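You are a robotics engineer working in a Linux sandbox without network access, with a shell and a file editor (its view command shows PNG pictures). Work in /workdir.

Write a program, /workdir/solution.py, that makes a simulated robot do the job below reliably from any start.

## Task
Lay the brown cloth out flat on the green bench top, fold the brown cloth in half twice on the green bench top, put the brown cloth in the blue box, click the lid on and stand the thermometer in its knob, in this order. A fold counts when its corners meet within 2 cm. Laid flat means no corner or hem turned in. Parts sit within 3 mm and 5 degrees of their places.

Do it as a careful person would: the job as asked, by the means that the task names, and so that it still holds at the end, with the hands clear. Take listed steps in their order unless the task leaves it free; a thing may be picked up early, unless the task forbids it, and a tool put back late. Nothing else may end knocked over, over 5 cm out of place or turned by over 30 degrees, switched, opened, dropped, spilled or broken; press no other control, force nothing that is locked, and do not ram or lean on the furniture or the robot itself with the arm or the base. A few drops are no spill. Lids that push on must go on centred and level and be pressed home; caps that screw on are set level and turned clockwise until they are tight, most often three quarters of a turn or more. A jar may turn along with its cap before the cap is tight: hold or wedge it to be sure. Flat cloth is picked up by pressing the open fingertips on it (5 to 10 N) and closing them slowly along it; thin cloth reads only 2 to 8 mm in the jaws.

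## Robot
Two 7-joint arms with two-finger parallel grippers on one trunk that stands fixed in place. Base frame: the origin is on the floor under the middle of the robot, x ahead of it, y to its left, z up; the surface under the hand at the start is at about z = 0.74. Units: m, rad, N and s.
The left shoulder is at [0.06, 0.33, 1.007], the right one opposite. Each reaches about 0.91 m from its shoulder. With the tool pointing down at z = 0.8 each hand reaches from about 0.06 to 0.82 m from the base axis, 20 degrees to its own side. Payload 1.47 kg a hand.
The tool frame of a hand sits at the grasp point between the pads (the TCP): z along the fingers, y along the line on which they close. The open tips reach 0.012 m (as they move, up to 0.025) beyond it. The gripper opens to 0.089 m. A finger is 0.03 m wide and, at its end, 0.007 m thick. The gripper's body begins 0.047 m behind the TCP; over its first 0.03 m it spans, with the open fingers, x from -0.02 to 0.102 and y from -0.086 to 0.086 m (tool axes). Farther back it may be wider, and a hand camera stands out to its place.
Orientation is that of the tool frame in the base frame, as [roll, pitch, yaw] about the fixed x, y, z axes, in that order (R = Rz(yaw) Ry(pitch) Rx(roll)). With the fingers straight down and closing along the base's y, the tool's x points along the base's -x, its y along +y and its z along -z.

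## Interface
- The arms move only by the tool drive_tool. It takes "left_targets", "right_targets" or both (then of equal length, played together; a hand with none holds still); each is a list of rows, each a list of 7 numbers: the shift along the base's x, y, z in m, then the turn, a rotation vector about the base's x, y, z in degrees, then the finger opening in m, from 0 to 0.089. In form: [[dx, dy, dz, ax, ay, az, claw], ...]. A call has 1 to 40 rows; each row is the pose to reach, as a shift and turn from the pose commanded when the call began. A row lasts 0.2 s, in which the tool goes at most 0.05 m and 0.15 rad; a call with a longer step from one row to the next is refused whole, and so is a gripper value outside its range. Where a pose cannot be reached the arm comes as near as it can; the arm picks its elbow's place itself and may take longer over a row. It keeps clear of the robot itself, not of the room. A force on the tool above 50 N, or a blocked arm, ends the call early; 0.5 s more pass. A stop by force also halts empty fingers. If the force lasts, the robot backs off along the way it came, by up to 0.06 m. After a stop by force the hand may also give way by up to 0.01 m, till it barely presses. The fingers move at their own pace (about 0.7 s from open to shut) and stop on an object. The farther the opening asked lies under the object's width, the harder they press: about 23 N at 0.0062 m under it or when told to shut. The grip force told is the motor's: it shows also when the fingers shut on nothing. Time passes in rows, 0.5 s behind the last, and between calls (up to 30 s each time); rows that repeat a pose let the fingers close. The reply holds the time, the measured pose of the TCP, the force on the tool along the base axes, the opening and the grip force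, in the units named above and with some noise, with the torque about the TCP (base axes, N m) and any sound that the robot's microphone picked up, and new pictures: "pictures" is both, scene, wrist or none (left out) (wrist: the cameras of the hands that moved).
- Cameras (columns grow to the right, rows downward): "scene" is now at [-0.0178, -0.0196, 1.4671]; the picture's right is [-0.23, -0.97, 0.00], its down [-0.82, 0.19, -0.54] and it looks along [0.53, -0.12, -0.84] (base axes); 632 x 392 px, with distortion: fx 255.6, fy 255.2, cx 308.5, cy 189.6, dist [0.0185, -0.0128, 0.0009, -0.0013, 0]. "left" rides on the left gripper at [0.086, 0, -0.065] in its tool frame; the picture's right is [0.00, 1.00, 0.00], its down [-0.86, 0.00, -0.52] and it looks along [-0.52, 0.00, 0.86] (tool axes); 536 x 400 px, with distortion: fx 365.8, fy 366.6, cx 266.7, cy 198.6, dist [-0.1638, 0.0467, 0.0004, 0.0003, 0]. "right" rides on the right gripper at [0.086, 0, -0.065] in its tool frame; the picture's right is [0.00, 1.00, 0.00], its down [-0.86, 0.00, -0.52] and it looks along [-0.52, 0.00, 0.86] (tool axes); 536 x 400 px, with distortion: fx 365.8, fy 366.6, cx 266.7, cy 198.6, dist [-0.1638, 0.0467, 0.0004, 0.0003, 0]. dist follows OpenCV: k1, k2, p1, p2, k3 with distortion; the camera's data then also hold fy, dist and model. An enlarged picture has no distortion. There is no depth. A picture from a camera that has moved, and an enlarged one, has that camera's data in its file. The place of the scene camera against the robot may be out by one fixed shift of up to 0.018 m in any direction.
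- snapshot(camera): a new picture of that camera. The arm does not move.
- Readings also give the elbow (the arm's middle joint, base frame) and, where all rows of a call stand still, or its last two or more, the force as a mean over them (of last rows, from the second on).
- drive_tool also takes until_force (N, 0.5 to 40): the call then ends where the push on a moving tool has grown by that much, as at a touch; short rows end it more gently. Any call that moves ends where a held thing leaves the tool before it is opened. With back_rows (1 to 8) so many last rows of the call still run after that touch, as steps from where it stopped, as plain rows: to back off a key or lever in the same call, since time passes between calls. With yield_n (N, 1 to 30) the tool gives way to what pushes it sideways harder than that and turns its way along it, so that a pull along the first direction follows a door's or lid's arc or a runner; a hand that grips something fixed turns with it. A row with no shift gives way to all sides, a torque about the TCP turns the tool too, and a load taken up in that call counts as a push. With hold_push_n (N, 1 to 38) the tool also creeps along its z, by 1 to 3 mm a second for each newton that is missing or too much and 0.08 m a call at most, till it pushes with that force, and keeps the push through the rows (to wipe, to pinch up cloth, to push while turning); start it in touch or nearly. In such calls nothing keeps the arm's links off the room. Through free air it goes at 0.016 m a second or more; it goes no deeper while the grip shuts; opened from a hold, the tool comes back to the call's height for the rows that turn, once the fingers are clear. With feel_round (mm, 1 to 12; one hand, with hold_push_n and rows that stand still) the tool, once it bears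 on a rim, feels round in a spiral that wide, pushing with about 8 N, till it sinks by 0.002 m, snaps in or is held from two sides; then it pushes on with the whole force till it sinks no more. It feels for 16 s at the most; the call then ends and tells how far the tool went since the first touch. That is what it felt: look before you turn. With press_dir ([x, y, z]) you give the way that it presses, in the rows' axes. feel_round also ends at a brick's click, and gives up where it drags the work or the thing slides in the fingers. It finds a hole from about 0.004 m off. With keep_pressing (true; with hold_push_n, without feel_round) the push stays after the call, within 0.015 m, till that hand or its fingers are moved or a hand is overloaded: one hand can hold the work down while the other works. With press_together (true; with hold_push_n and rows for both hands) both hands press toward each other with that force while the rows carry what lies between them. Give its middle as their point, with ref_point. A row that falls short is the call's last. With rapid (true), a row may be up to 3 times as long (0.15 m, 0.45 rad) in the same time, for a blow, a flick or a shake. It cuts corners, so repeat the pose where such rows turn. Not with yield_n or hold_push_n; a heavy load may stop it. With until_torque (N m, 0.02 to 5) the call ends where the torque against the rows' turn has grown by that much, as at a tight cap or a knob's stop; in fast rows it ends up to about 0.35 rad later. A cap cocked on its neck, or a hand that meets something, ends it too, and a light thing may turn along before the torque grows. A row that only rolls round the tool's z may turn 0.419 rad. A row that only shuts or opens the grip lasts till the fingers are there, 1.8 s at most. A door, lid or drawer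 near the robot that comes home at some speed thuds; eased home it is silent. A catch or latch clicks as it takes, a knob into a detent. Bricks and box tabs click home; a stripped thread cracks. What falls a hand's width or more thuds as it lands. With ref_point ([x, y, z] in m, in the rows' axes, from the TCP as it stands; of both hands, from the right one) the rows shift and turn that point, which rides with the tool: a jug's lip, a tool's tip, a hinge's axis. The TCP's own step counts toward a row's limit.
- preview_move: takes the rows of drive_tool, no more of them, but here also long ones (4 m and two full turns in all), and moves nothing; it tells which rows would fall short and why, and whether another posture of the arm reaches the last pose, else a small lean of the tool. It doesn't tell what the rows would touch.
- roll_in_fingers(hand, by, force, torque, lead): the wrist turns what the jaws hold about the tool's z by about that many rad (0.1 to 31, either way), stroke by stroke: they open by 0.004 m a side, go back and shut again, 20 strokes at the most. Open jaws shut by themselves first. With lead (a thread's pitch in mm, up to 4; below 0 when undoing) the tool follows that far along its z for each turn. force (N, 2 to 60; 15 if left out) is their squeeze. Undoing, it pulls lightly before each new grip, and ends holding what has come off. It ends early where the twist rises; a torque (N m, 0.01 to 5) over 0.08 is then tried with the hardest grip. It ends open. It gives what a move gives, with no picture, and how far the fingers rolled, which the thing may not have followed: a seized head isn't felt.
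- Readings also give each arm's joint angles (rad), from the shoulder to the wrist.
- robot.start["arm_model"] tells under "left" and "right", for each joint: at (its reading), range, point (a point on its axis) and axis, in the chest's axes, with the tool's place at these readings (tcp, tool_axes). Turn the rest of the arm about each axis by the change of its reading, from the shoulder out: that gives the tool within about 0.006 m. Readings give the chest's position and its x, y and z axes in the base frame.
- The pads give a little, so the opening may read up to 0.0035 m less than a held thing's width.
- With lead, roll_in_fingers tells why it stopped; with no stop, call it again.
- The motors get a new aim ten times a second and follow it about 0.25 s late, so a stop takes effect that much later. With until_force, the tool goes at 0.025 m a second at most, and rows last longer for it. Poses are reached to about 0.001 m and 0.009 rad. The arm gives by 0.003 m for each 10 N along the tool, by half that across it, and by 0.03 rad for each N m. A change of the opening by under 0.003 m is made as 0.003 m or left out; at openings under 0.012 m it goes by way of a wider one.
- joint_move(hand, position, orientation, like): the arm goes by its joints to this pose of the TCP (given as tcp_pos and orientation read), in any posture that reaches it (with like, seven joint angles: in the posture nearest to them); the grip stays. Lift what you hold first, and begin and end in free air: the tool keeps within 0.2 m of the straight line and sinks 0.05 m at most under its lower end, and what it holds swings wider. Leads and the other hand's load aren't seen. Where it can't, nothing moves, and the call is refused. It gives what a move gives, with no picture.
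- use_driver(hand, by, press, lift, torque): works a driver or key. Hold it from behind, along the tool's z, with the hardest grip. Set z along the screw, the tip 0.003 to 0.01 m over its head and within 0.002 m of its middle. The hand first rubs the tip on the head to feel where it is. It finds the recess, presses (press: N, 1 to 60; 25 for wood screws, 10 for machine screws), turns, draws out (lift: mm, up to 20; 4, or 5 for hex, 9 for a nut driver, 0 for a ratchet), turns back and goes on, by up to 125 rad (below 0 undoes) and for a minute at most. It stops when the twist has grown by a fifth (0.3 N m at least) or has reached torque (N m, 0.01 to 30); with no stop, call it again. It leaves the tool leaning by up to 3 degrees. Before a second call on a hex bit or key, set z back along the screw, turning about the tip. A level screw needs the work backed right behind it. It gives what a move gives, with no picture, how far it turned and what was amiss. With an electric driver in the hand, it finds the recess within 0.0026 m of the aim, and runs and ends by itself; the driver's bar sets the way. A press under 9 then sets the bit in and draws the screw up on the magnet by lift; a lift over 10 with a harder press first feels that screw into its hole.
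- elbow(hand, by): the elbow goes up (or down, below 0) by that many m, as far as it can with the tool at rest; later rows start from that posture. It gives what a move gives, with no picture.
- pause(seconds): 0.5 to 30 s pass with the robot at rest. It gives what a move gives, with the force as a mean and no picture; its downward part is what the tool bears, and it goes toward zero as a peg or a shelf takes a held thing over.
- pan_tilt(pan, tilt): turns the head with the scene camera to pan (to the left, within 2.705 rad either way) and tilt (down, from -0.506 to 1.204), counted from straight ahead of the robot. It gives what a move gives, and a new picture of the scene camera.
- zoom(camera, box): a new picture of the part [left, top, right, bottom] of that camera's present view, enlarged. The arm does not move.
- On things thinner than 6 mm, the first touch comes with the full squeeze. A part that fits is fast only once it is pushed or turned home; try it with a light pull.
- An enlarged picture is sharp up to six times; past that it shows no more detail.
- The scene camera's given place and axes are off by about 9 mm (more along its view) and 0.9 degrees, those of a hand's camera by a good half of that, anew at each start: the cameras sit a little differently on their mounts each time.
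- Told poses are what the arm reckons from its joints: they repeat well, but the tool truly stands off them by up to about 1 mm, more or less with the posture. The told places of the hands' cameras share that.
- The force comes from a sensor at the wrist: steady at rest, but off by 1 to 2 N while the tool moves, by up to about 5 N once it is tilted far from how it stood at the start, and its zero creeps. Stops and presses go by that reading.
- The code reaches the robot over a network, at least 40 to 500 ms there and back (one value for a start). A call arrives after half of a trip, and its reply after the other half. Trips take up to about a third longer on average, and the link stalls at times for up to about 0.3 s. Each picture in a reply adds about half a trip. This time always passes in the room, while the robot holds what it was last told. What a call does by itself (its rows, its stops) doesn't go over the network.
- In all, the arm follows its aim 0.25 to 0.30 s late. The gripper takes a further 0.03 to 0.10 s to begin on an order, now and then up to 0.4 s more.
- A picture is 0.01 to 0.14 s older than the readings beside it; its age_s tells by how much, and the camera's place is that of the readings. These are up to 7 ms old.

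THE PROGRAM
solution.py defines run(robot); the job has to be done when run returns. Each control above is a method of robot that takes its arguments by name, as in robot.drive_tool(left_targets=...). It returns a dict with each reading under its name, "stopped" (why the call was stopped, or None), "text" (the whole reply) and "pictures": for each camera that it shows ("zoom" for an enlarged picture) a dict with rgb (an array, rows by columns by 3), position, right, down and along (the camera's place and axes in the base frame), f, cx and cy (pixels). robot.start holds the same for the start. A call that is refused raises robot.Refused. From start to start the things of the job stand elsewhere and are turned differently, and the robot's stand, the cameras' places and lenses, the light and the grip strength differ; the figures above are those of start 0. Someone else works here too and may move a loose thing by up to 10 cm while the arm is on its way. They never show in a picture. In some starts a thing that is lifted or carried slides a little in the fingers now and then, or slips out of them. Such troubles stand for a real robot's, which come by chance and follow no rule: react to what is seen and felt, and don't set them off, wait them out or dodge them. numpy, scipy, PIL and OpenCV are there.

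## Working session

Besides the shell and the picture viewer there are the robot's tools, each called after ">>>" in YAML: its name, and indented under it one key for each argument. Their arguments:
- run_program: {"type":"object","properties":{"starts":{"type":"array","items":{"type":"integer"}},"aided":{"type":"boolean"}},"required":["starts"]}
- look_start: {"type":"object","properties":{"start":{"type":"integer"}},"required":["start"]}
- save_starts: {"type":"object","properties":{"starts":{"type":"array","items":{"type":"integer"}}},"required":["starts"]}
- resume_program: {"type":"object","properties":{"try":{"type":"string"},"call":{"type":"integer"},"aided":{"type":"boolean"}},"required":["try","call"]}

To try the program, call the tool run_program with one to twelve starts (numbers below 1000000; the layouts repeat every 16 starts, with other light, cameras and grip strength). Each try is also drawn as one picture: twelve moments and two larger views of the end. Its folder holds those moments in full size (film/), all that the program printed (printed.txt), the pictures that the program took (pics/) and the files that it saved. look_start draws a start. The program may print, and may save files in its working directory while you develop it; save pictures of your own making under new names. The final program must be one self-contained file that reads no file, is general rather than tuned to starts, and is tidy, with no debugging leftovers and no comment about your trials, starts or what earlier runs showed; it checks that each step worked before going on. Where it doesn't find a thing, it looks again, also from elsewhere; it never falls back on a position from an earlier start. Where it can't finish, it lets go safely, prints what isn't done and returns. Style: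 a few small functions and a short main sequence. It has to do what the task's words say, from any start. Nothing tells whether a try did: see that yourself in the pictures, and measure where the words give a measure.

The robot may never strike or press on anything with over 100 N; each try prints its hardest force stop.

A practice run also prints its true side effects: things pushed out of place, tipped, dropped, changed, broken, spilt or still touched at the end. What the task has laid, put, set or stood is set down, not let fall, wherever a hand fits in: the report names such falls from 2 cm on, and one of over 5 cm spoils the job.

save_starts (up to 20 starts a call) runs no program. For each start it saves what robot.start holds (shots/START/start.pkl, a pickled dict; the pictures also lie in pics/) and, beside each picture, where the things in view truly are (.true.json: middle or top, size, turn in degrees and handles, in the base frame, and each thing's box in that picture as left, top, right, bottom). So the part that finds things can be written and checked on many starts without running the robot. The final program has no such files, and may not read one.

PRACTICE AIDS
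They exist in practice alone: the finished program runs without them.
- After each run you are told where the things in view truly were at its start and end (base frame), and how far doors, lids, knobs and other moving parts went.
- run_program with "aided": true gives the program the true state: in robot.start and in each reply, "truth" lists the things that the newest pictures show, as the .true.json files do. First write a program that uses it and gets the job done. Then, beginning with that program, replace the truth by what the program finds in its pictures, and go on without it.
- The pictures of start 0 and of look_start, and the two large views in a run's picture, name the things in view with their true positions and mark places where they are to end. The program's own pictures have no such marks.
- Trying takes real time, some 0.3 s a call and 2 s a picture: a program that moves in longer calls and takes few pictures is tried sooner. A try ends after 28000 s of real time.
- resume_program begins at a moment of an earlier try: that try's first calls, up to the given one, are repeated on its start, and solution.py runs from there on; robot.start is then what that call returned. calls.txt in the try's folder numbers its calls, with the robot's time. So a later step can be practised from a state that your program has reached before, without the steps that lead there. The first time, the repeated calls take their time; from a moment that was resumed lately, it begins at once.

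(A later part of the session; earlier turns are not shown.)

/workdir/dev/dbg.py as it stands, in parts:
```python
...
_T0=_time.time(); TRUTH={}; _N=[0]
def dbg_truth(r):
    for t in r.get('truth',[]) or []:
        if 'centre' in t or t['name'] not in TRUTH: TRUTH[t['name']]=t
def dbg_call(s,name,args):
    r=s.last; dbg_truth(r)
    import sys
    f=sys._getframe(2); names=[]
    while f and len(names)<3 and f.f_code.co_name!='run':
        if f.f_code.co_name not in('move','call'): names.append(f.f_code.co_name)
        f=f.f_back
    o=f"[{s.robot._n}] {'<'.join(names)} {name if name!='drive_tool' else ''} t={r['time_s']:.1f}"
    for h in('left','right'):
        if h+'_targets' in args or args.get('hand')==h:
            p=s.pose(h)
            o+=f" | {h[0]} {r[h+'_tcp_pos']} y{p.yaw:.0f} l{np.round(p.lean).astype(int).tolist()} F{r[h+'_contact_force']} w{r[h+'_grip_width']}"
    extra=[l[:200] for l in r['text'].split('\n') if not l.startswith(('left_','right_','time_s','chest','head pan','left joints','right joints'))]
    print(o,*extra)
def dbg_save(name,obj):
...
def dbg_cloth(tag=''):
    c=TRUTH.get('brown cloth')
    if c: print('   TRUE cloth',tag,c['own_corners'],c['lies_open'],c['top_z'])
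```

>>> run_program:
  starts: [0,1,2,3]
  aided: true

```text
start 0: the program ran to its end; ended at 24 s after 12 calls; force stops 0; side effects: none; picture: runs/004_start0/film.png
truly, at the start (base frame, m): brown cloth middle [0.44, -0.105, 0.758], its own corners [[0.477, -0.031, 0.741], [0.545, -0.1, 0.742], [0.331, -0.171, 0.741], [0.345, 0.009, 0.742]], 33% lying open; green bench top top [0.6, -0.1, 0.74], turned -90.0 degrees; blue box top [0.47, -0.425, 0.798], turned -90.0 degrees; thermometer middle [0.311, 0.16, 0.76], turned 68.0 degrees; white lid middle [0.599, 0.144, 0.76], turned 70.0 degrees; blue box middle [0.47, -0.425, 0.791], turned -90.0 degrees; thermometer stand middle [0.33, 0.225, 0.758], turned -90.0 degrees
truly, at the end (base frame, m): brown cloth middle [0.44, -0.105, 0.758], its own corners [[0.477, -0.031, 0.741], [0.545, -0.1, 0.742], [0.331, -0.171, 0.741], [0.345, 0.009, 0.742]], 33% lying open; green bench top top [0.6, -0.1, 0.74], turned -90.0 degrees; blue box top [0.47, -0.425, 0.798], turned -90.0 degrees; thermometer middle [0.311, 0.16, 0.76], turned 68.0 degrees; white lid middle [0.599, 0.144, 0.76], turned 70.0 degrees; thermometer stand middle [0.33, 0.225, 0.758], turned -90.0 degrees; blue box middle [0.47, -0.425, 0.791], turned -90.0 degrees
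[2] reset_posture joint_move t=2.4 | l [0.4201, 0.3299, 1.0802] y90 l[0, 0] F[-0.1, -0.1, 0.1] w0.0889
[3] reset_posture joint_move t=4.8 | r [0.4198, -0.3302, 1.0799] y-90 l[0, 0] F[0.0, -0.1, 0.0] w0.0889
[9]   t=9.5 | l [0.6421, 0.1355, 1.0301] y170 l[0, 0] F[0.0, 0.1, 0.0] w0.0889 | r [0.5034, -0.4193, 1.085] y-170 l[0, 0] F[-0.1, 0.0, 0.0] w0.0889
[10]   t=12.9 | l [0.5989, 0.1011, 1.0311] y90 l[0, 0] F[0.0, -0.1, -0.1] w0.0889 | r [0.4698, -0.3915, 1.0847] y-90 l[0, 0] F[0.0, 0.2, 0.2] w0.0889
[11]   t=16.5 | l [0.555, 0.1437, 1.0303] y-0 l[0, 0] F[-0.4, -0.1, -0.1] w0.0889 | r [0.4364, -0.4249, 1.0845] y0 l[0, 0] F[0.0, -0.1, -0.1] w0.0889
[12]   t=19.6 | l [0.3459, 0.1598, 0.8777] y0 l[-10, 0] F[-0.3, 0.1, 0.2] w0.0889 | r [0.442, -0.105, 0.9962] y-0 l[-15, 0] F[-0.4, -0.1, 0.1] w0.0889
[13]   t=23.5 | l [0.3104, 0.1739, 0.8814] y90 l[0, 0] F[0.2, -0.1, -0.2] w0.0889 | r [0.4199, -0.3304, 1.0804] y-90 l[0, 0] F[0.0, 0.0, -0.1] w0.0889
real 22.33773922920227

start 1: the program ran to its end; ended at 26 s after 12 calls; force stops 0; side effects: none; picture: runs/004_start1/film.png
truly, at the start (base frame, m): brown cloth middle [0.533, 0.068, 0.755], its own corners [[0.577, 0.116, 0.741], [0.644, 0.084, 0.744], [0.451, -0.044, 0.741], [0.462, 0.175, 0.742]], 37% lying open; green bench top top [0.65, 0.05, 0.74], turned -90.0 degrees; blue box top [0.52, -0.275, 0.798], turned -90.0 degrees; thermometer middle [0.434, 0.282, 0.76], turned -84.0 degrees; white lid middle [0.706, 0.415, 0.76], turned -58.0 degrees; blue box middle [0.52, -0.275, 0.791], turned -90.0 degrees; thermometer stand middle [0.386, 0.375, 0.758], turned -94.0 degrees
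truly, at the end (base frame, m): brown cloth middle [0.533, 0.068, 0.755], its own corners [[0.577, 0.116, 0.741], [0.644, 0.084, 0.744], [0.451, -0.044, 0.741], [0.462, 0.175, 0.742]], 37% lying open; green bench top top [0.65, 0.05, 0.74], turned -90.0 degrees; blue box top [0.52, -0.275, 0.798], turned -90.0 degrees; thermometer middle [0.434, 0.282, 0.76], turned -84.0 degrees; white lid middle [0.706, 0.415, 0.76], turned -58.0 degrees; thermometer stand middle [0.386, 0.375, 0.758], turned -94.0 degrees; blue box middle [0.52, -0.275, 0.791], turned -90.0 degrees
[2] reset_posture joint_move t=4.8 | l [0.4198, 0.3302, 1.0794] y90 l[0, 0] F[-0.2, -0.1, 0.1] w0.0887
[3] reset_posture joint_move t=7.0 | r [0.4198, -0.3301, 1.0797] y-90 l[0, 0] F[0.1, 0.3, 0.2] w0.0887
[9]   t=11.9 | l [0.632, 0.3917, 1.0234] y170 l[25, 3] F[0.1, 0.1, 0.1] w0.0887 | r [0.5534, -0.2691, 1.0849] y-170 l[0, 0] F[0.0, 0.0, 0.3] w0.0887
[10]   t=15.0 | l [0.5928, 0.3559, 1.0027] y90 l[25, 3] F[0.1, -0.2, 0.1] w0.0887 | r [0.5194, -0.2419, 1.0852] y-90 l[0, 0] F[-0.1, -0.1, -0.1] w0.0887
[11]   t=18.5 | l [0.5528, 0.4006, 0.9873] y0 l[25, 3] F[0.1, -0.1, 0.1] w0.0887 | r [0.4868, -0.2743, 1.0842] y0 l[0, 0] F[0.1, 0.1, -0.2] w0.0887
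[12]   t=22.2 | l [0.469, 0.2822, 0.8766] y0 l[-10, 0] F[-0.1, 0.1, 0.2] w0.0887 | r [0.5346, 0.0675, 0.993] y0 l[-15, 0] F[0.1, 0.4, 0.1] w0.0887
[13]   t=26.1 | l [0.4337, 0.2952, 0.882] y90 l[0, 0] F[0.2, 0.0, 0.2] w0.0887 | r [0.4202, -0.3294, 1.081] y-90 l[0, 0] F[-0.1, 0.2, 0.1] w0.0887
real 24.882194995880127

start 2: the program ran to its end; ended at 24 s after 12 calls; force stops 0; side effects: none; picture: runs/004_start2/film.png
truly, at the start (base frame, m): brown cloth middle [0.513, -0.011, 0.757], its own corners [[0.579, 0.024, 0.741], [0.617, -0.043, 0.747], [0.4, -0.076, 0.741], [0.486, 0.124, 0.741]], 35% lying open; green bench top top [0.7, 0.05, 0.74], turned -90.0 degrees; blue box top [0.57, -0.275, 0.798], turned -90.0 degrees; thermometer middle [0.541, 0.241, 0.76], turned -147.0 degrees; white lid middle [0.756, 0.336, 0.76], turned 8.0 degrees; blue box middle [0.57, -0.275, 0.791], turned -90.0 degrees; thermometer stand middle [0.43, 0.375, 0.758], turned -90.0 degrees
truly, at the end (base frame, m): brown cloth middle [0.513, -0.011, 0.757], its own corners [[0.579, 0.024, 0.741], [0.617, -0.043, 0.747], [0.4, -0.076, 0.741], [0.486, 0.124, 0.741]], 35% lying open; green bench top top [0.7, 0.05, 0.74], turned -90.0 degrees; blue box top [0.57, -0.275, 0.798], turned -90.0 degrees; thermometer middle [0.541, 0.241, 0.76], turned -147.0 degrees; white lid middle [0.756, 0.336, 0.76], turned 8.0 degrees; thermometer stand middle [0.43, 0.375, 0.758], turned -90.0 degrees; blue box middle [0.57, -0.275, 0.791], turned -90.0 degrees
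[2] reset_posture joint_move t=4.8 | l [0.4201, 0.3298, 1.08] y90 l[0, 0] F[0.2, 0.1, -0.2] w0.0888
[3] reset_posture joint_move t=7.0 | r [0.4197, -0.3302, 1.0796] y-90 l[0, 0] F[0.3, 0.1, 0.1] w0.0888
[9]   t=11.4 | l [0.6815, 0.3277, 1.0234] y170 l[25, 0] F[0.3, 0.0, -0.2] w0.0888 | r [0.6034, -0.2688, 1.0847] y-170 l[0, 0] F[0.2, 0.3, 0.1] w0.0888
[10]   t=14.3 | l [0.6411, 0.2904, 1.0052] y90 l[25, 0] F[0.3, 0.1, -0.3] w0.0888 | r [0.5699, -0.2417, 1.0855] y-90 l[0, 0] F[0.2, 0.1, -0.1] w0.0888
[11]   t=18.0 | l [0.6017, 0.335, 0.9872] y-0 l[25, 0] F[0.2, 0.1, -0.7] w0.0888 | r [0.5367, -0.275, 1.0841] y0 l[0, 0] F[0.4, -0.1, 0.1] w0.0888
[12]   t=20.5 | l [0.5755, 0.2416, 0.8763] y-0 l[-10, 0] F[0.1, 0.1, -0.4] w0.0888 | r [0.5149, -0.011, 0.9955] y-0 l[-15, 0] F[0.2, 0.0, 0.2] w0.0888
[13]   t=24.2 | l [0.5408, 0.2546, 0.8818] y90 l[0, 0] F[0.0, 0.2, -0.2] w0.0888 | r [0.4196, -0.3302, 1.0803] y-90 l[0, 0] F[0.3, 0.3, 0.0] w0.0888
real 22.26678967475891

start 3: the program ran to its end; ended at 22 s after 12 calls; force stops 0; side effects: none; picture: runs/004_start3/film.png
truly, at the start (base frame, m): brown cloth middle [0.485, 0.02, 0.756], its own corners [[0.538, 0.059, 0.741], [0.59, 0.013, 0.741], [0.404, -0.063, 0.741], [0.453, 0.128, 0.742]], 29% lying open; green bench top top [0.65, 0.05, 0.74], turned -90.0 degrees; blue box top [0.52, -0.275, 0.798], turned -90.0 degrees; thermometer middle [0.421, 0.217, 0.76], turned 108.0 degrees; white lid middle [0.707, 0.322, 0.76], turned 110.0 degrees; thermometer stand middle [0.38, 0.375, 0.758], turned -90.0 degrees; blue box middle [0.52, -0.275, 0.791], turned -90.0 degrees
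truly, at the end (base frame, m): brown cloth middle [0.485, 0.02, 0.756], its own corners [[0.538, 0.059, 0.741], [0.59, 0.013, 0.741], [0.404, -0.063, 0.741], [0.453, 0.128, 0.742]], 29% lying open; green bench top top [0.65, 0.05, 0.74], turned -90.0 degrees; blue box top [0.52, -0.275, 0.798], turned -90.0 degrees; thermometer middle [0.421, 0.217, 0.76], turned 108.0 degrees; white lid middle [0.707, 0.322, 0.76], turned 110.0 degrees; thermometer stand middle [0.38, 0.375, 0.758], turned -90.0 degrees; blue box middle [0.52, -0.275, 0.791], turned -90.0 degrees
[2] reset_posture joint_move t=2.3 | l [0.4201, 0.3301, 1.0798] y90 l[0, 0] F[-0.1, -0.3, 0.1] w0.0887
[3] reset_posture joint_move t=4.4 | r [0.4201, -0.3302, 1.0795] y-90 l[0, 0] F[0.0, -0.1, 0.2] w0.0887
[9]   t=9.1 | l [0.6323, 0.3159, 1.0234] y170 l[25, 0] F[-0.2, 0.1, 0.1] w0.0887 | r [0.5523, -0.2693, 1.0857] y-170 l[0, 0] F[-0.2, -0.1, 0.0] w0.0887
[10]   t=12.1 | l [0.5918, 0.2791, 1.0056] y90 l[25, 0] F[0.2, -0.1, 0.3] w0.0887 | r [0.5199, -0.2408, 1.0841] y-90 l[0, 0] F[0.0, -0.1, 0.0] w0.0887
[11]   t=15.5 | l [0.553, 0.3237, 0.9869] y0 l[25, 0] F[0.3, -0.2, 0.4] w0.0887 | r [0.4872, -0.2753, 1.0846] y0 l[0, 0] F[0.1, 0.1, 0.0] w0.0887
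[12]   t=18.1 | l [0.4558, 0.2168, 0.877] y-0 l[-10, 0] F[0.0, -0.1, -0.1] w0.0887 | r [0.4868, 0.0198, 0.9941] y-0 l[-15, 0] F[-0.1, -0.2, 0.0] w0.0887
[13]   t=21.9 | l [0.4206, 0.2306, 0.8822] y90 l[0, 0] F[0.1, -0.4, 0.2] w0.0887 | r [0.4205, -0.3301, 1.0807] y-90 l[0, 0] F[0.1, -0.1, 0.1] w0.0887
real 21.295005798339844
```

```bash
cd /workdir; ls runs; ls runs/004_start0
```

```text
002_start0
002_start1
002_start15
003_start4
004_start0
004_start1
004_start2
004_start3
calls.txt
data.pkl
film
film.png
pics
printed.txt
solution.py
```

```bash
cd /workdir; python3 - <<'EOF'
s=open('dev/dbg.py').read()
s=s.replace("    print(o,*extra)","    dbg(o,*extra)").replace("    if c: print(","    if c: dbg(")
s=s.replace("def dbg_truth","""np.set_printoptions(precision=4,suppress=True,linewidth=200)
def dbg(*a):
    with open('log.txt','a') as f: print(*a,file=f)
def dbg_truth""",1)
open('dev/dbg.py','w').write(s)
EOF
cat dev/core.py dev/dbg.py dev/e2.py > solution.py
```

```text
(no output)
```

>>> run_program:
  starts: [4,5,6,7,8,9,10,11,12,13,14,15]
  aided: true

```text
start 4: the program ran to its end; ended at 24 s after 12 calls; force stops 0; side effects: none; picture: runs/005_start4/film.png
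truly, at the start (base frame, m): brown cloth middle [0.487, -0.034, 0.757], its own corners [[0.529, 0.016, 0.741], [0.589, -0.031, 0.741], [0.406, -0.157, 0.742], [0.424, 0.081, 0.742]], 33% lying open; green bench top top [0.6, 0.0, 0.74], turned -90.0 degrees; blue box top [0.47, -0.325, 0.798], turned -90.0 degrees; thermometer middle [0.302, 0.284, 0.768], turned 79.0 degrees; white lid middle [0.588, 0.375, 0.76], turned 116.0 degrees; thermometer stand middle [0.324, 0.321, 0.758], turned -111.0 degrees; blue box middle [0.47, -0.325, 0.791], turned -90.0 degrees
truly, at the end (base frame, m): brown cloth middle [0.487, -0.034, 0.757], its own corners [[0.529, 0.016, 0.741], [0.589, -0.031, 0.741], [0.406, -0.157, 0.742], [0.424, 0.081, 0.742]], 33% lying open; green bench top top [0.6, 0.0, 0.74], turned -90.0 degrees; blue box top [0.47, -0.325, 0.798], turned -90.0 degrees; thermometer middle [0.302, 0.284, 0.768], turned 79.0 degrees; white lid middle [0.588, 0.375, 0.76], turned 116.0 degrees; thermometer stand middle [0.324, 0.321, 0.758], turned -111.0 degrees; blue box middle [0.47, -0.325, 0.791], turned -90.0 degrees
real 19.479525566101074

start 5: the program ran to its end; ended at 22 s after 12 calls; force stops 0; side effects: none; picture: runs/005_start5/film.png
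truly, at the start (base frame, m): brown cloth middle [0.443, -0.038, 0.755], its own corners [[0.5, 0.003, 0.741], [0.547, -0.057, 0.749], [0.336, -0.086, 0.741], [0.395, 0.085, 0.742]], 30% lying open; green bench top top [0.6, 0.0, 0.74], turned -90.0 degrees; blue box top [0.47, -0.325, 0.798], turned -90.0 degrees; thermometer middle [0.325, 0.114, 0.76], turned 130.0 degrees; white lid middle [0.54, 0.387, 0.76], turned 111.0 degrees; thermometer stand middle [0.309, 0.218, 0.758], turned -95.0 degrees; blue box middle [0.47, -0.325, 0.791], turned -90.0 degrees
truly, at the end (base frame, m): brown cloth middle [0.443, -0.038, 0.755], its own corners [[0.5, 0.003, 0.741], [0.547, -0.057, 0.749], [0.336, -0.086, 0.741], [0.395, 0.085, 0.742]], 30% lying open; green bench top top [0.6, 0.0, 0.74], turned -90.0 degrees; blue box top [0.47, -0.325, 0.798], turned -90.0 degrees; thermometer middle [0.325, 0.114, 0.76], turned 130.0 degrees; white lid middle [0.54, 0.387, 0.76], turned 111.0 degrees; thermometer stand middle [0.309, 0.218, 0.758], turned -95.0 degrees; blue box middle [0.47, -0.325, 0.791], turned -90.0 degrees
real 22.82992386817932

start 6: the program ran to its end; ended at 24 s after 12 calls; force stops 0; side effects: none; picture: runs/005_start6/film.png
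truly, at the start (base frame, m): brown cloth middle [0.515, 0.082, 0.756], its own corners [[0.569, 0.121, 0.741], [0.618, 0.088, 0.752], [0.45, -0.022, 0.741], [0.506, 0.191, 0.742]], 33% lying open; green bench top top [0.65, 0.05, 0.74], turned -90.0 degrees; blue box top [0.52, -0.275, 0.798], turned -90.0 degrees; thermometer middle [0.492, 0.308, 0.76], turned 58.0 degrees; white lid middle [0.773, 0.264, 0.76], turned -107.0 degrees; blue box middle [0.52, -0.275, 0.791], turned -90.0 degrees; thermometer stand middle [0.38, 0.375, 0.758], turned -90.0 degrees
truly, at the end (base frame, m): brown cloth middle [0.515, 0.082, 0.756], its own corners [[0.569, 0.121, 0.741], [0.618, 0.088, 0.752], [0.45, -0.022, 0.741], [0.506, 0.191, 0.742]], 33% lying open; green bench top top [0.65, 0.05, 0.74], turned -90.0 degrees; blue box top [0.52, -0.275, 0.798], turned -90.0 degrees; thermometer middle [0.492, 0.308, 0.76], turned 58.0 degrees; white lid middle [0.773, 0.264, 0.76], turned -107.0 degrees; thermometer stand middle [0.38, 0.375, 0.758], turned -90.0 degrees; blue box middle [0.52, -0.275, 0.791], turned -90.0 degrees
real 22.695247650146484

start 7: the program ran to its end; ended at 29 s after 12 calls; force stops 0; side effects: none; picture: runs/005_start7/film.png
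truly, at the start (base frame, m): brown cloth middle [0.442, 0.07, 0.758], its own corners [[0.457, 0.14, 0.741], [0.532, 0.1, 0.741], [0.34, -0.013, 0.741], [0.354, 0.171, 0.742]], 31% lying open; green bench top top [0.6, 0.05, 0.74], turned -90.0 degrees; blue box top [0.47, -0.275, 0.798], turned -90.0 degrees; thermometer middle [0.291, 0.289, 0.76], turned -15.0 degrees; white lid middle [0.652, 0.374, 0.76], turned 45.0 degrees; blue box middle [0.47, -0.275, 0.791], turned -90.0 degrees; thermometer stand middle [0.341, 0.375, 0.758], turned -81.0 degrees
truly, at the end (base frame, m): brown cloth middle [0.442, 0.07, 0.758], its own corners [[0.457, 0.14, 0.741], [0.532, 0.1, 0.741], [0.34, -0.013, 0.741], [0.354, 0.171, 0.742]], 31% lying open; green bench top top [0.6, 0.05, 0.74], turned -90.0 degrees; blue box top [0.47, -0.275, 0.798], turned -90.0 degrees; thermometer middle [0.291, 0.289, 0.76], turned -15.0 degrees; white lid middle [0.652, 0.374, 0.76], turned 45.0 degrees; thermometer stand middle [0.341, 0.375, 0.758], turned -81.0 degrees; blue box middle [0.47, -0.275, 0.791], turned -90.0 degrees
real 26.986996173858643

start 8: the program ran to its end; ended at 27 s after 12 calls; force stops 0; side effects: none; picture: runs/005_start8/film.png
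truly, at the start (base frame, m): brown cloth middle [0.397, 0.034, 0.757], its own corners [[0.457, 0.062, 0.741], [0.497, -0.005, 0.743], [0.279, 0.01, 0.741], [0.369, 0.16, 0.742]], 31% lying open; green bench top top [0.55, 0.05, 0.74], turned -90.0 degrees; blue box top [0.42, -0.275, 0.798], turned -90.0 degrees; thermometer middle [0.298, 0.465, 0.76], turned 0.0 degrees; white lid middle [0.584, 0.379, 0.76], turned -17.0 degrees; blue box middle [0.42, -0.275, 0.791], turned -90.0 degrees; thermometer stand middle [0.28, 0.375, 0.758], turned -90.0 degrees
truly, at the end (base frame, m): brown cloth middle [0.397, 0.034, 0.757], its own corners [[0.457, 0.062, 0.741], [0.497, -0.005, 0.743], [0.279, 0.01, 0.741], [0.369, 0.16, 0.742]], 31% lying open; green bench top top [0.55, 0.05, 0.74], turned -90.0 degrees; blue box top [0.42, -0.275, 0.798], turned -90.0 degrees; thermometer middle [0.298, 0.465, 0.76], turned 0.0 degrees; white lid middle [0.584, 0.379, 0.76], turned -17.0 degrees; thermometer stand middle [0.28, 0.375, 0.758], turned -90.0 degrees; blue box middle [0.42, -0.275, 0.791], turned -90.0 degrees
real 22.453645706176758

start 9: the program ran to its end; ended at 26 s after 12 calls; force stops 0; side effects: none; picture: runs/005_start9/film.png
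truly, at the start (base frame, m): brown cloth middle [0.428, 0.004, 0.756], its own corners [[0.463, 0.061, 0.741], [0.537, 0.034, 0.744], [0.334, -0.088, 0.743], [0.336, 0.098, 0.742]], 32% lying open; green bench top top [0.6, 0.05, 0.74], turned -90.0 degrees; blue box top [0.47, -0.275, 0.798], turned -90.0 degrees; thermometer middle [0.362, 0.386, 0.768], turned -112.0 degrees; white lid middle [0.626, 0.288, 0.76], turned 164.0 degrees; blue box middle [0.47, -0.275, 0.791], turned -90.0 degrees; thermometer stand middle [0.372, 0.415, 0.758], turned -94.0 degrees
truly, at the end (base frame, m): brown cloth middle [0.428, 0.004, 0.756], its own corners [[0.463, 0.061, 0.741], [0.537, 0.034, 0.744], [0.334, -0.088, 0.743], [0.336, 0.098, 0.742]], 32% lying open; green bench top top [0.6, 0.05, 0.74], turned -90.0 degrees; blue box top [0.47, -0.275, 0.798], turned -90.0 degrees; thermometer middle [0.362, 0.386, 0.768], turned -112.0 degrees; white lid middle [0.626, 0.288, 0.76], turned 164.0 degrees; thermometer stand middle [0.372, 0.415, 0.758], turned -94.0 degrees; blue box middle [0.47, -0.275, 0.791], turned -90.0 degrees
real 20.15710139274597

start 10: the program ran to its end; ended at 28 s after 12 calls; force stops 0; side effects: none; picture: runs/005_start10/film.png
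truly, at the start (base frame, m): brown cloth middle [0.505, 0.051, 0.755], its own corners [[0.572, 0.099, 0.743], [0.612, 0.021, 0.743], [0.38, -0.008, 0.744], [0.436, 0.173, 0.742]], 33% lying open; green bench top top [0.65, 0.05, 0.74], turned -90.0 degrees; blue box top [0.52, -0.275, 0.798], turned -90.0 degrees; thermometer middle [0.445, 0.469, 0.76], turned -170.0 degrees; white lid middle [0.701, 0.223, 0.76], turned 80.0 degrees; thermometer stand middle [0.38, 0.375, 0.758], turned -90.0 degrees; blue box middle [0.52, -0.275, 0.791], turned -90.0 degrees
truly, at the end (base frame, m): brown cloth middle [0.505, 0.051, 0.755], its own corners [[0.572, 0.099, 0.743], [0.612, 0.021, 0.743], [0.38, -0.008, 0.744], [0.436, 0.173, 0.742]], 33% lying open; green bench top top [0.65, 0.05, 0.74], turned -90.0 degrees; blue box top [0.52, -0.275, 0.798], turned -90.0 degrees; thermometer middle [0.445, 0.469, 0.76], turned -170.0 degrees; white lid middle [0.701, 0.223, 0.76], turned 80.0 degrees; thermometer stand middle [0.38, 0.375, 0.758], turned -90.0 degrees; blue box middle [0.52, -0.275, 0.791], turned -90.0 degrees
real 27.706645250320435

start 11: the program ran to its end; ended at 28 s after 12 calls; force stops 0; side effects: none; picture: runs/005_start11/film.png
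truly, at the start (base frame, m): brown cloth middle [0.58, 0.005, 0.756], its own corners [[0.616, 0.06, 0.741], [0.668, 0.025, 0.741], [0.488, -0.059, 0.741], [0.506, 0.12, 0.742]], 31% lying open; green bench top top [0.7, 0.0, 0.74], turned -90.0 degrees; blue box top [0.57, -0.325, 0.798], turned -90.0 degrees; thermometer middle [0.431, 0.18, 0.76], turned 160.0 degrees; white lid middle [0.677, 0.335, 0.76], turned 147.0 degrees; blue box middle [0.57, -0.325, 0.791], turned -90.0 degrees; thermometer stand middle [0.43, 0.325, 0.758], turned -90.0 degrees
truly, at the end (base frame, m): brown cloth middle [0.58, 0.005, 0.756], its own corners [[0.616, 0.06, 0.741], [0.668, 0.025, 0.741], [0.488, -0.059, 0.741], [0.506, 0.12, 0.742]], 31% lying open; green bench top top [0.7, 0.0, 0.74], turned -90.0 degrees; blue box top [0.57, -0.325, 0.798], turned -90.0 degrees; thermometer middle [0.431, 0.18, 0.76], turned 160.0 degrees; white lid middle [0.677, 0.335, 0.76], turned 147.0 degrees; thermometer stand middle [0.43, 0.325, 0.758], turned -90.0 degrees; blue box middle [0.57, -0.325, 0.791], turned -90.0 degrees
real 26.166339635849

start 12: the program ran to its end; ended at 24 s after 12 calls; force stops 0; side effects: none; picture: runs/005_start12/film.png
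truly, at the start (base frame, m): brown cloth middle [0.55, 0.034, 0.756], its own corners [[0.599, 0.068, 0.741], [0.645, 0.004, 0.741], [0.436, -0.078, 0.743], [0.498, 0.145, 0.742]], 32% lying open; green bench top top [0.7, 0.05, 0.74], turned -90.0 degrees; blue box top [0.57, -0.275, 0.798], turned -90.0 degrees; thermometer middle [0.478, 0.463, 0.76], turned 168.0 degrees; white lid middle [0.755, 0.235, 0.76], turned -170.0 degrees; thermometer stand middle [0.43, 0.375, 0.758], turned -90.0 degrees; blue box middle [0.57, -0.275, 0.791], turned -90.0 degrees
truly, at the end (base frame, m): brown cloth middle [0.55, 0.034, 0.756], its own corners [[0.599, 0.068, 0.741], [0.645, 0.004, 0.741], [0.436, -0.078, 0.743], [0.498, 0.145, 0.742]], 32% lying open; green bench top top [0.7, 0.05, 0.74], turned -90.0 degrees; blue box top [0.57, -0.275, 0.798], turned -90.0 degrees; thermometer middle [0.478, 0.463, 0.76], turned 168.0 degrees; white lid middle [0.755, 0.235, 0.76], turned -170.0 degrees; thermometer stand middle [0.43, 0.375, 0.758], turned -90.0 degrees; blue box middle [0.57, -0.275, 0.791], turned -90.0 degrees
real 23.67272686958313

start 13: the program ran to its end; ended at 21 s after 12 calls; force stops 0; side effects: none; picture: runs/005_start13/film.png
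truly, at the start (base frame, m): brown cloth middle [0.411, 0.014, 0.757], its own corners [[0.463, 0.066, 0.741], [0.521, 0.007, 0.744], [0.296, -0.057, 0.741], [0.404, 0.133, 0.742]], 33% lying open; green bench top top [0.55, 0.0, 0.74], turned -90.0 degrees; blue box top [0.42, -0.325, 0.798], turned -90.0 degrees; thermometer middle [0.254, 0.176, 0.76], turned -153.0 degrees; white lid middle [0.499, 0.33, 0.76], turned -118.0 degrees; blue box middle [0.42, -0.325, 0.791], turned -90.0 degrees; thermometer stand middle [0.28, 0.325, 0.758], turned -90.0 degrees
truly, at the end (base frame, m): brown cloth middle [0.411, 0.014, 0.757], its own corners [[0.463, 0.066, 0.741], [0.521, 0.007, 0.744], [0.296, -0.057, 0.741], [0.404, 0.133, 0.742]], 33% lying open; green bench top top [0.55, 0.0, 0.74], turned -90.0 degrees; blue box top [0.42, -0.325, 0.798], turned -90.0 degrees; thermometer middle [0.254, 0.176, 0.76], turned -153.0 degrees; white lid middle [0.499, 0.33, 0.76], turned -118.0 degrees; thermometer stand middle [0.28, 0.325, 0.758], turned -90.0 degrees; blue box middle [0.42, -0.325, 0.791], turned -90.0 degrees
real 18.373668670654297

start 14: the program ran to its end; ended at 28 s after 12 calls; force stops 0; side effects: none; picture: runs/005_start14/film.png
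truly, at the start (base frame, m): brown cloth middle [0.406, -0.054, 0.758], its own corners [[0.456, -0.012, 0.741], [0.514, -0.054, 0.742], [0.281, -0.139, 0.743], [0.395, 0.067, 0.741]], 37% lying open; green bench top top [0.6, 0.0, 0.74], turned -90.0 degrees; blue box top [0.47, -0.325, 0.798], turned -90.0 degrees; thermometer middle [0.366, 0.473, 0.76], turned -21.0 degrees; white lid middle [0.605, 0.237, 0.76], turned -66.0 degrees; blue box middle [0.47, -0.325, 0.791], turned -90.0 degrees; thermometer stand middle [0.33, 0.325, 0.758], turned -90.0 degrees
truly, at the end (base frame, m): brown cloth middle [0.406, -0.054, 0.758], its own corners [[0.456, -0.012, 0.741], [0.514, -0.054, 0.742], [0.281, -0.139, 0.743], [0.395, 0.067, 0.741]], 37% lying open; green bench top top [0.6, 0.0, 0.74], turned -90.0 degrees; blue box top [0.47, -0.325, 0.798], turned -90.0 degrees; thermometer middle [0.366, 0.473, 0.76], turned -21.0 degrees; white lid middle [0.605, 0.237, 0.76], turned -66.0 degrees; thermometer stand middle [0.33, 0.325, 0.758], turned -90.0 degrees; blue box middle [0.47, -0.325, 0.791], turned -90.0 degrees
real 25.316898584365845

start 15: the program ran to its end; ended at 28 s after 12 calls; force stops 0; side effects: none; picture: runs/005_start15/film.png
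truly, at the start (base frame, m): brown cloth middle [0.506, -0.069, 0.756], its own corners [[0.539, -0.022, 0.741], [0.604, -0.048, 0.746], [0.454, -0.176, 0.741], [0.43, 0.028, 0.742]], 26% lying open; green bench top top [0.65, -0.05, 0.74], turned -90.0 degrees; blue box top [0.52, -0.375, 0.798], turned -90.0 degrees; thermometer middle [0.334, 0.334, 0.752], turned 69.0 degrees; white lid middle [0.672, 0.248, 0.76], turned 156.0 degrees; blue box middle [0.52, -0.375, 0.791], turned -90.0 degrees
truly, at the end (base frame, m): brown cloth middle [0.506, -0.069, 0.756], its own corners [[0.539, -0.022, 0.741], [0.604, -0.048, 0.746], [0.454, -0.176, 0.741], [0.43, 0.028, 0.742]], 26% lying open; green bench top top [0.65, -0.05, 0.74], turned -90.0 degrees; blue box top [0.52, -0.375, 0.798], turned -90.0 degrees; thermometer middle [0.334, 0.334, 0.752], turned 69.0 degrees; white lid middle [0.672, 0.248, 0.76], turned 156.0 degrees; thermometer stand middle [0.382, 0.283, 0.758], turned -93.0 degrees; blue box middle [0.52, -0.375, 0.791], turned -90.0 degrees
real 21.790480375289917
```

```bash
cd /workdir; python3 - <<'EOF'
import pickle,glob,cv2,numpy as np
D=[pickle.load(open(glob.glob(f'runs/00[45]_start{s}/data.pkl')[0],'rb')) for s in range(16)]
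pickle.dump(D,open('dev/data16.pkl','wb'))
T=[]
for s,d in enumerate(D):
    p=d['zcloth']; im=p['rgb'].copy()
    for P in d['truth']['brown cloth']['own_corners']:
        v=np.array(P)-p['position']; z=v@p['along']
        cv2.circle(im,(int(p['cx']+p['f']*(v@p['right'])/z),int(p['cy']+p['f']*(v@p['down'])/z)),3,(255,0,0),-1)
    im=cv2.resize(im[20:370,116:516],(450,394)); cv2.putText(im,str(s),(5,20),0,0.7,(255,255,0),2); T.append(im)
M=np.vstack([np.hstack(T[i*4:i*4+4]) for i in range(4)])
cv2.imwrite('pics/a.png',M[...,::-1])
EOF
```

```text
(no output)
```

View /workdir/pics/a.png

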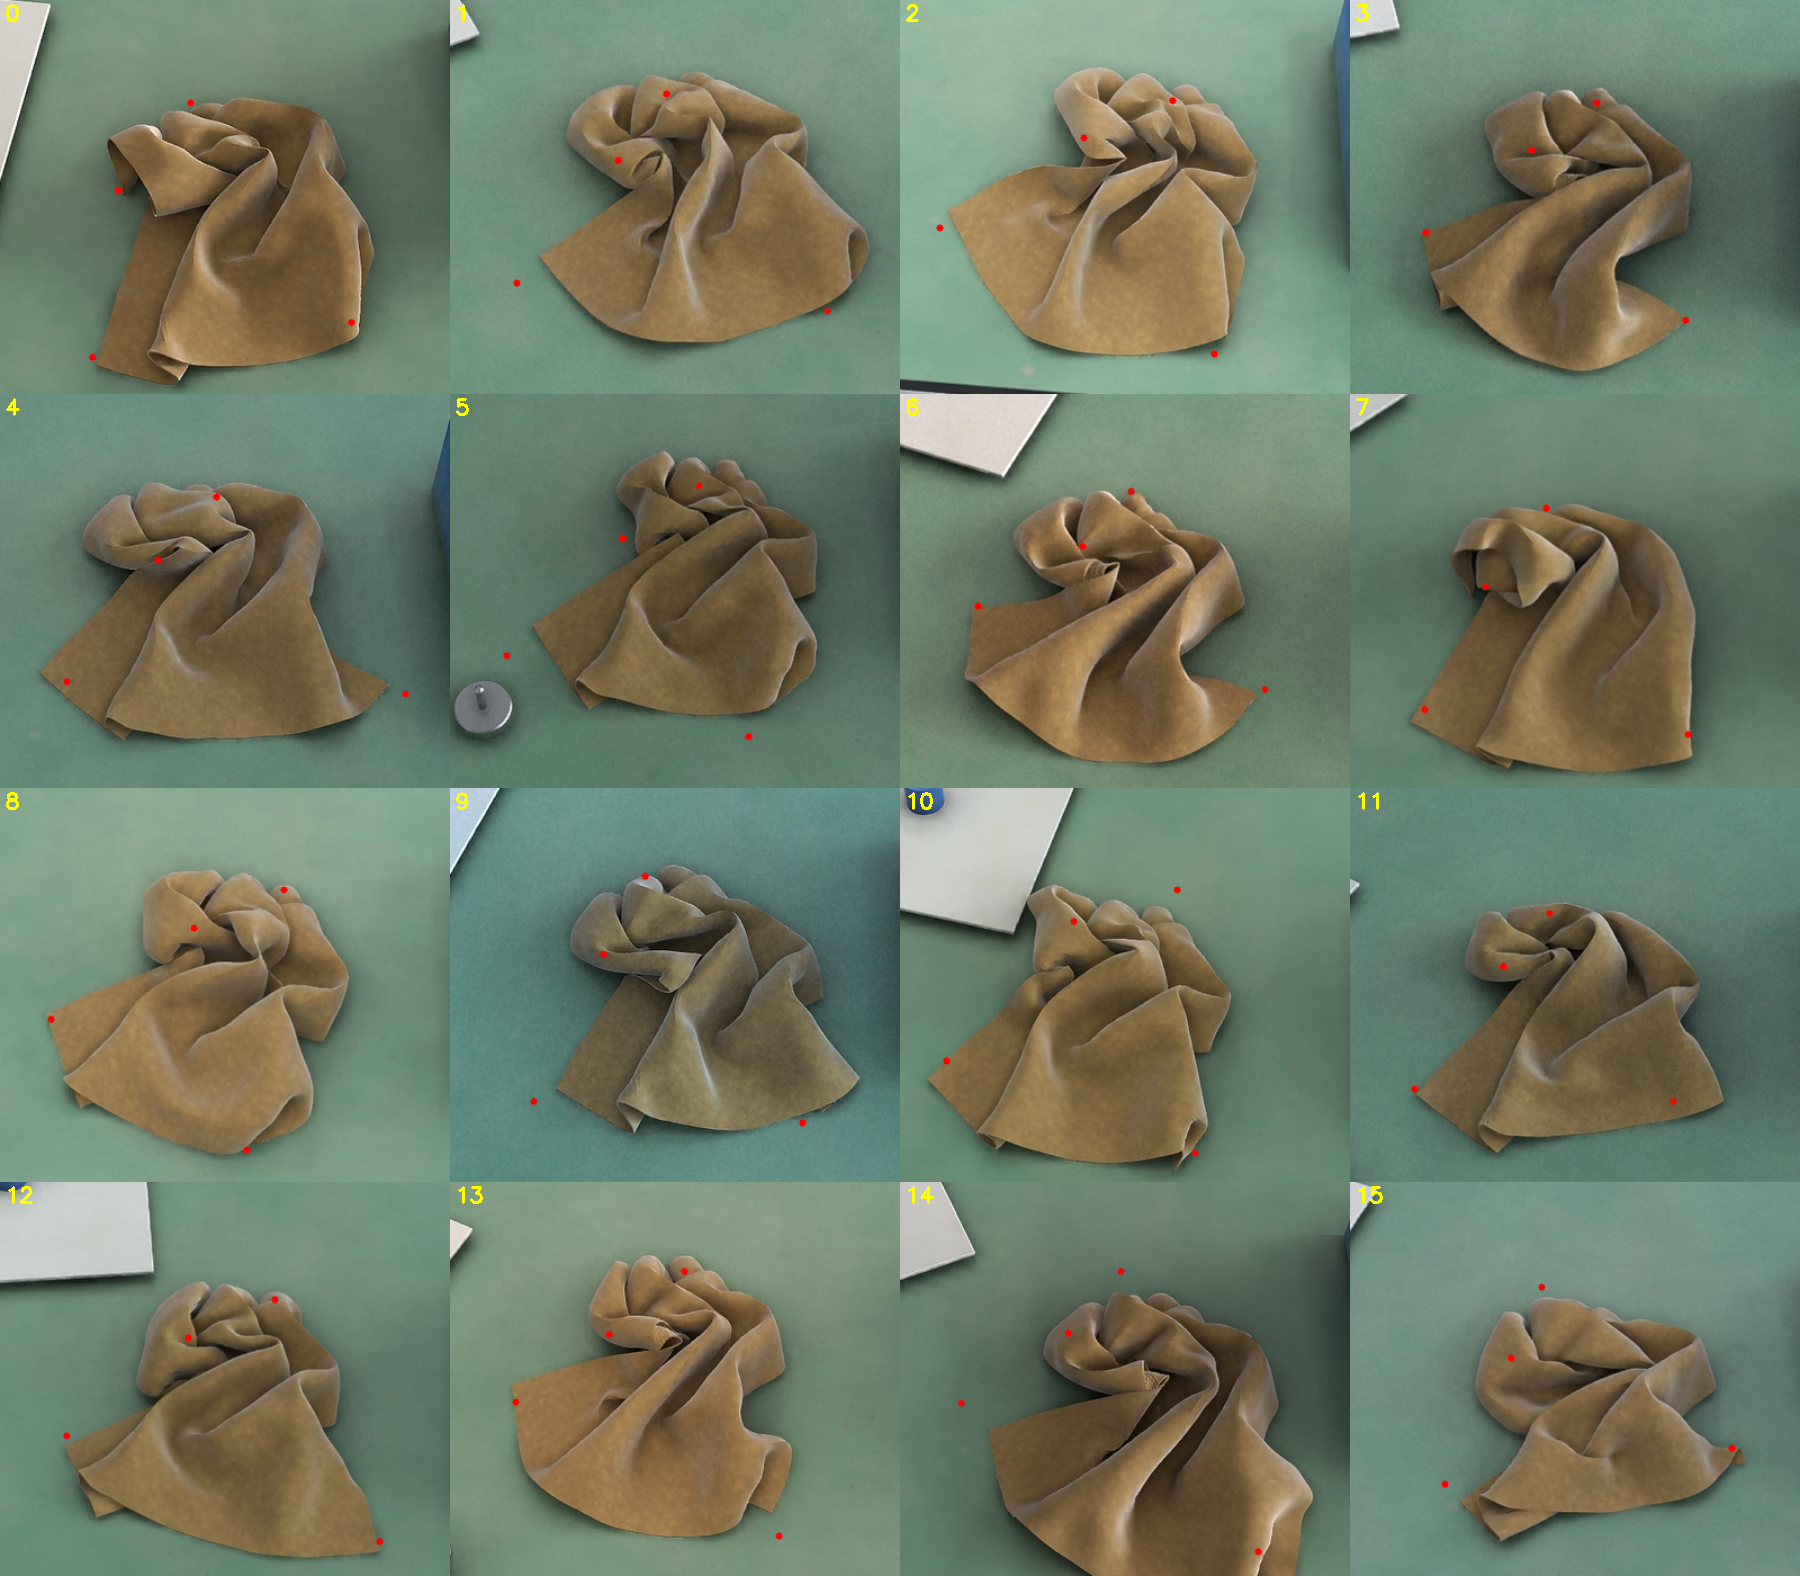

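```bash
cd /workdir; python3 - <<'EOF'
import pickle,glob,cv2,numpy as np
D=pickle.load(open('dev/data16.pkl','rb'))
T=[]
for s in (9,6,4):
    for k in ('scene','box0','box1','lid0','lid2','th0','th1','cl0'):
        T.append(cv2.resize(D[s][k]['rgb'],(400,290)))
M=np.vstack([np.hstack(T[i*4:i*4+4]) for i in range(6)])
cv2.imwrite('pics/a.png',M[...,::-1])
def px(p,P):
    v=np.array(P)-p['position']; z=v@p['along']
    u,w=int(p['cx']+p['f']*(v@p['right'])/z),int(p['cy']+p['f']*(v@p['down'])/z)
    return np.median(p['rgb'][w-3:w+4,u-3:u+4].reshape(-1,3),0)
for s,d in enumerate(D):
    t=d['truth']; c=np.array(t['brown cloth']['centre']); l=np.array(t['white lid']['centre']); b=np.array(t['blue box']['centre'])
    p=d['scene']
    g=px(p,c+[0.22,-0.05,0])
    def ch(x): return np.round([np.log(x[0]/x[1])-np.log(g[0]/g[1]),np.log(x[2]/x[1])-np.log(g[2]/g[1])],2)
    print(s,g,'cloth',ch(px(p,c+[-0.04,0,0])),'lid',px(p,l+[-0.06,0,0]),ch(px(p,l+[-0.06,0,0])),'box',ch(px(p,b+[0.106,0,0.03])),'floor',ch(px(p,[1.8,0,0])), d['box0']['f'],d['lid0']['f'],p['f'],p['rgb'].shape,d['box0']['rgb'].shape)
EOF
```

```text
0 [121. 152. 126.] cloth [ 0.48 -0.3 ] lid [207. 202. 196.] [0.25 0.16] box [-0.14  0.65] floor [-0.02  0.  ] 365.8 365.8 255.6 (392, 632, 3) (400, 536, 3)
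1 [110. 144. 124.] cloth [ 0.45 -0.13] lid [196. 197. 195.] [0.26 0.14] box [-0.07  0.59] floor [-0.01 -0.01] 365.8 365.8 293.2 (392, 632, 3) (400, 536, 3)
2 [129. 161. 140.] cloth [ 0.43 -0.25] lid [222. 223. 218.] [0.22 0.12] box [-0.06  0.51] floor [-0.03 -0.  ] 365.8 365.8 285.4 (392, 632, 3) (400, 536, 3)
3 [ 95. 122. 106.] cloth [ 0.44 -0.17] lid [168. 170. 171.] [0.24 0.15] box [-0.24  0.64] floor [-0.04 -0.01] 365.8 365.8 252.1 (392, 632, 3) (400, 536, 3)
4 [109. 144. 130.] cloth [ 0.48 -0.28] lid [186. 192. 196.] [0.25 0.12] box [-0.23  0.65] floor [-0.01 -0.03] 365.8 365.8 286.8 (392, 632, 3) (400, 536, 3)
5 [ 90. 116.  99.] cloth [ 0.46 -0.27] lid [158. 162. 162.] [0.23 0.16] box [0.05 0.49] floor [-0.07 -0.  ] 365.8 365.8 267.4 (392, 632, 3) (400, 536, 3)
6 [115. 146. 120.] cloth [ 0.42 -0.14] lid [203. 197. 189.] [0.27 0.15] box [-0.09  0.64] floor [-0.    0.01] 365.8 365.8 334.0 (392, 632, 3) (400, 536, 3)
7 [ 90. 121. 102.] cloth [ 0.47 -0.22] lid [161. 164. 162.] [0.28 0.16] box [-0.12  0.66] floor [-0.02 -0.01] 365.8 365.8 282.8 (392, 632, 3) (400, 536, 3)
8 [125. 155. 133.] cloth [ 0.42 -0.26] lid [209. 211. 207.] [0.21 0.13] box [-0.23  0.64] floor [-0.03  0.  ] 365.8 365.8 302.3 (392, 632, 3) (400, 536, 3)
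9 [103. 146. 139.] cloth [ 0.45 -0.24] lid [180. 201. 219.] [0.24 0.13] box [-0.18  0.64] floor [-0.04 -0.01] 365.8 365.8 329.7 (392, 632, 3) (400, 536, 3)
10 [ 88. 118.  98.] cloth [ 0.5  -0.25] lid [146. 149. 145.] [0.27 0.16] box [-0.11  0.61] floor [-0.01 -0.01] 365.8 365.8 270.0 (392, 632, 3) (400, 536, 3)
11 [ 95. 133. 118.] cloth [ 0.51 -0.29] lid [172. 181. 186.] [0.29 0.15] box [-0.07  0.57] floor [-0.01 -0.01] 365.8 365.8 256.4 (392, 632, 3) (400, 536, 3)
12 [ 92. 122. 104.] cloth [ 0.46 -0.21] lid [165. 169. 167.] [0.26 0.15] box [-0.14  0.63] floor [-0.02 -0.01] 365.8 365.8 254.1 (392, 632, 3) (400, 536, 3)
13 [133. 163. 137.] cloth [ 0.42 -0.2 ] lid [219. 210. 200.] [0.25 0.12] box [-0.11  0.6 ] floor [ 0. -0.] 365.8 365.8 319.9 (392, 632, 3) (400, 536, 3)
14 [101. 127. 108.] cloth [ 0.44 -0.28] lid [175. 175. 171.] [0.23 0.14] box [-0.04  0.14] floor [-0.03 -0.02] 365.8 365.8 321.6 (392, 632, 3) (400, 536, 3)
15 [109. 141. 127.] cloth [ 0.46 -0.32] lid [178. 181. 185.] [0.24 0.13] box [-0.14  0.56] floor [-0.03 -0.01] 365.8 365.8 277.5 (392, 632, 3) (400, 536, 3)
```

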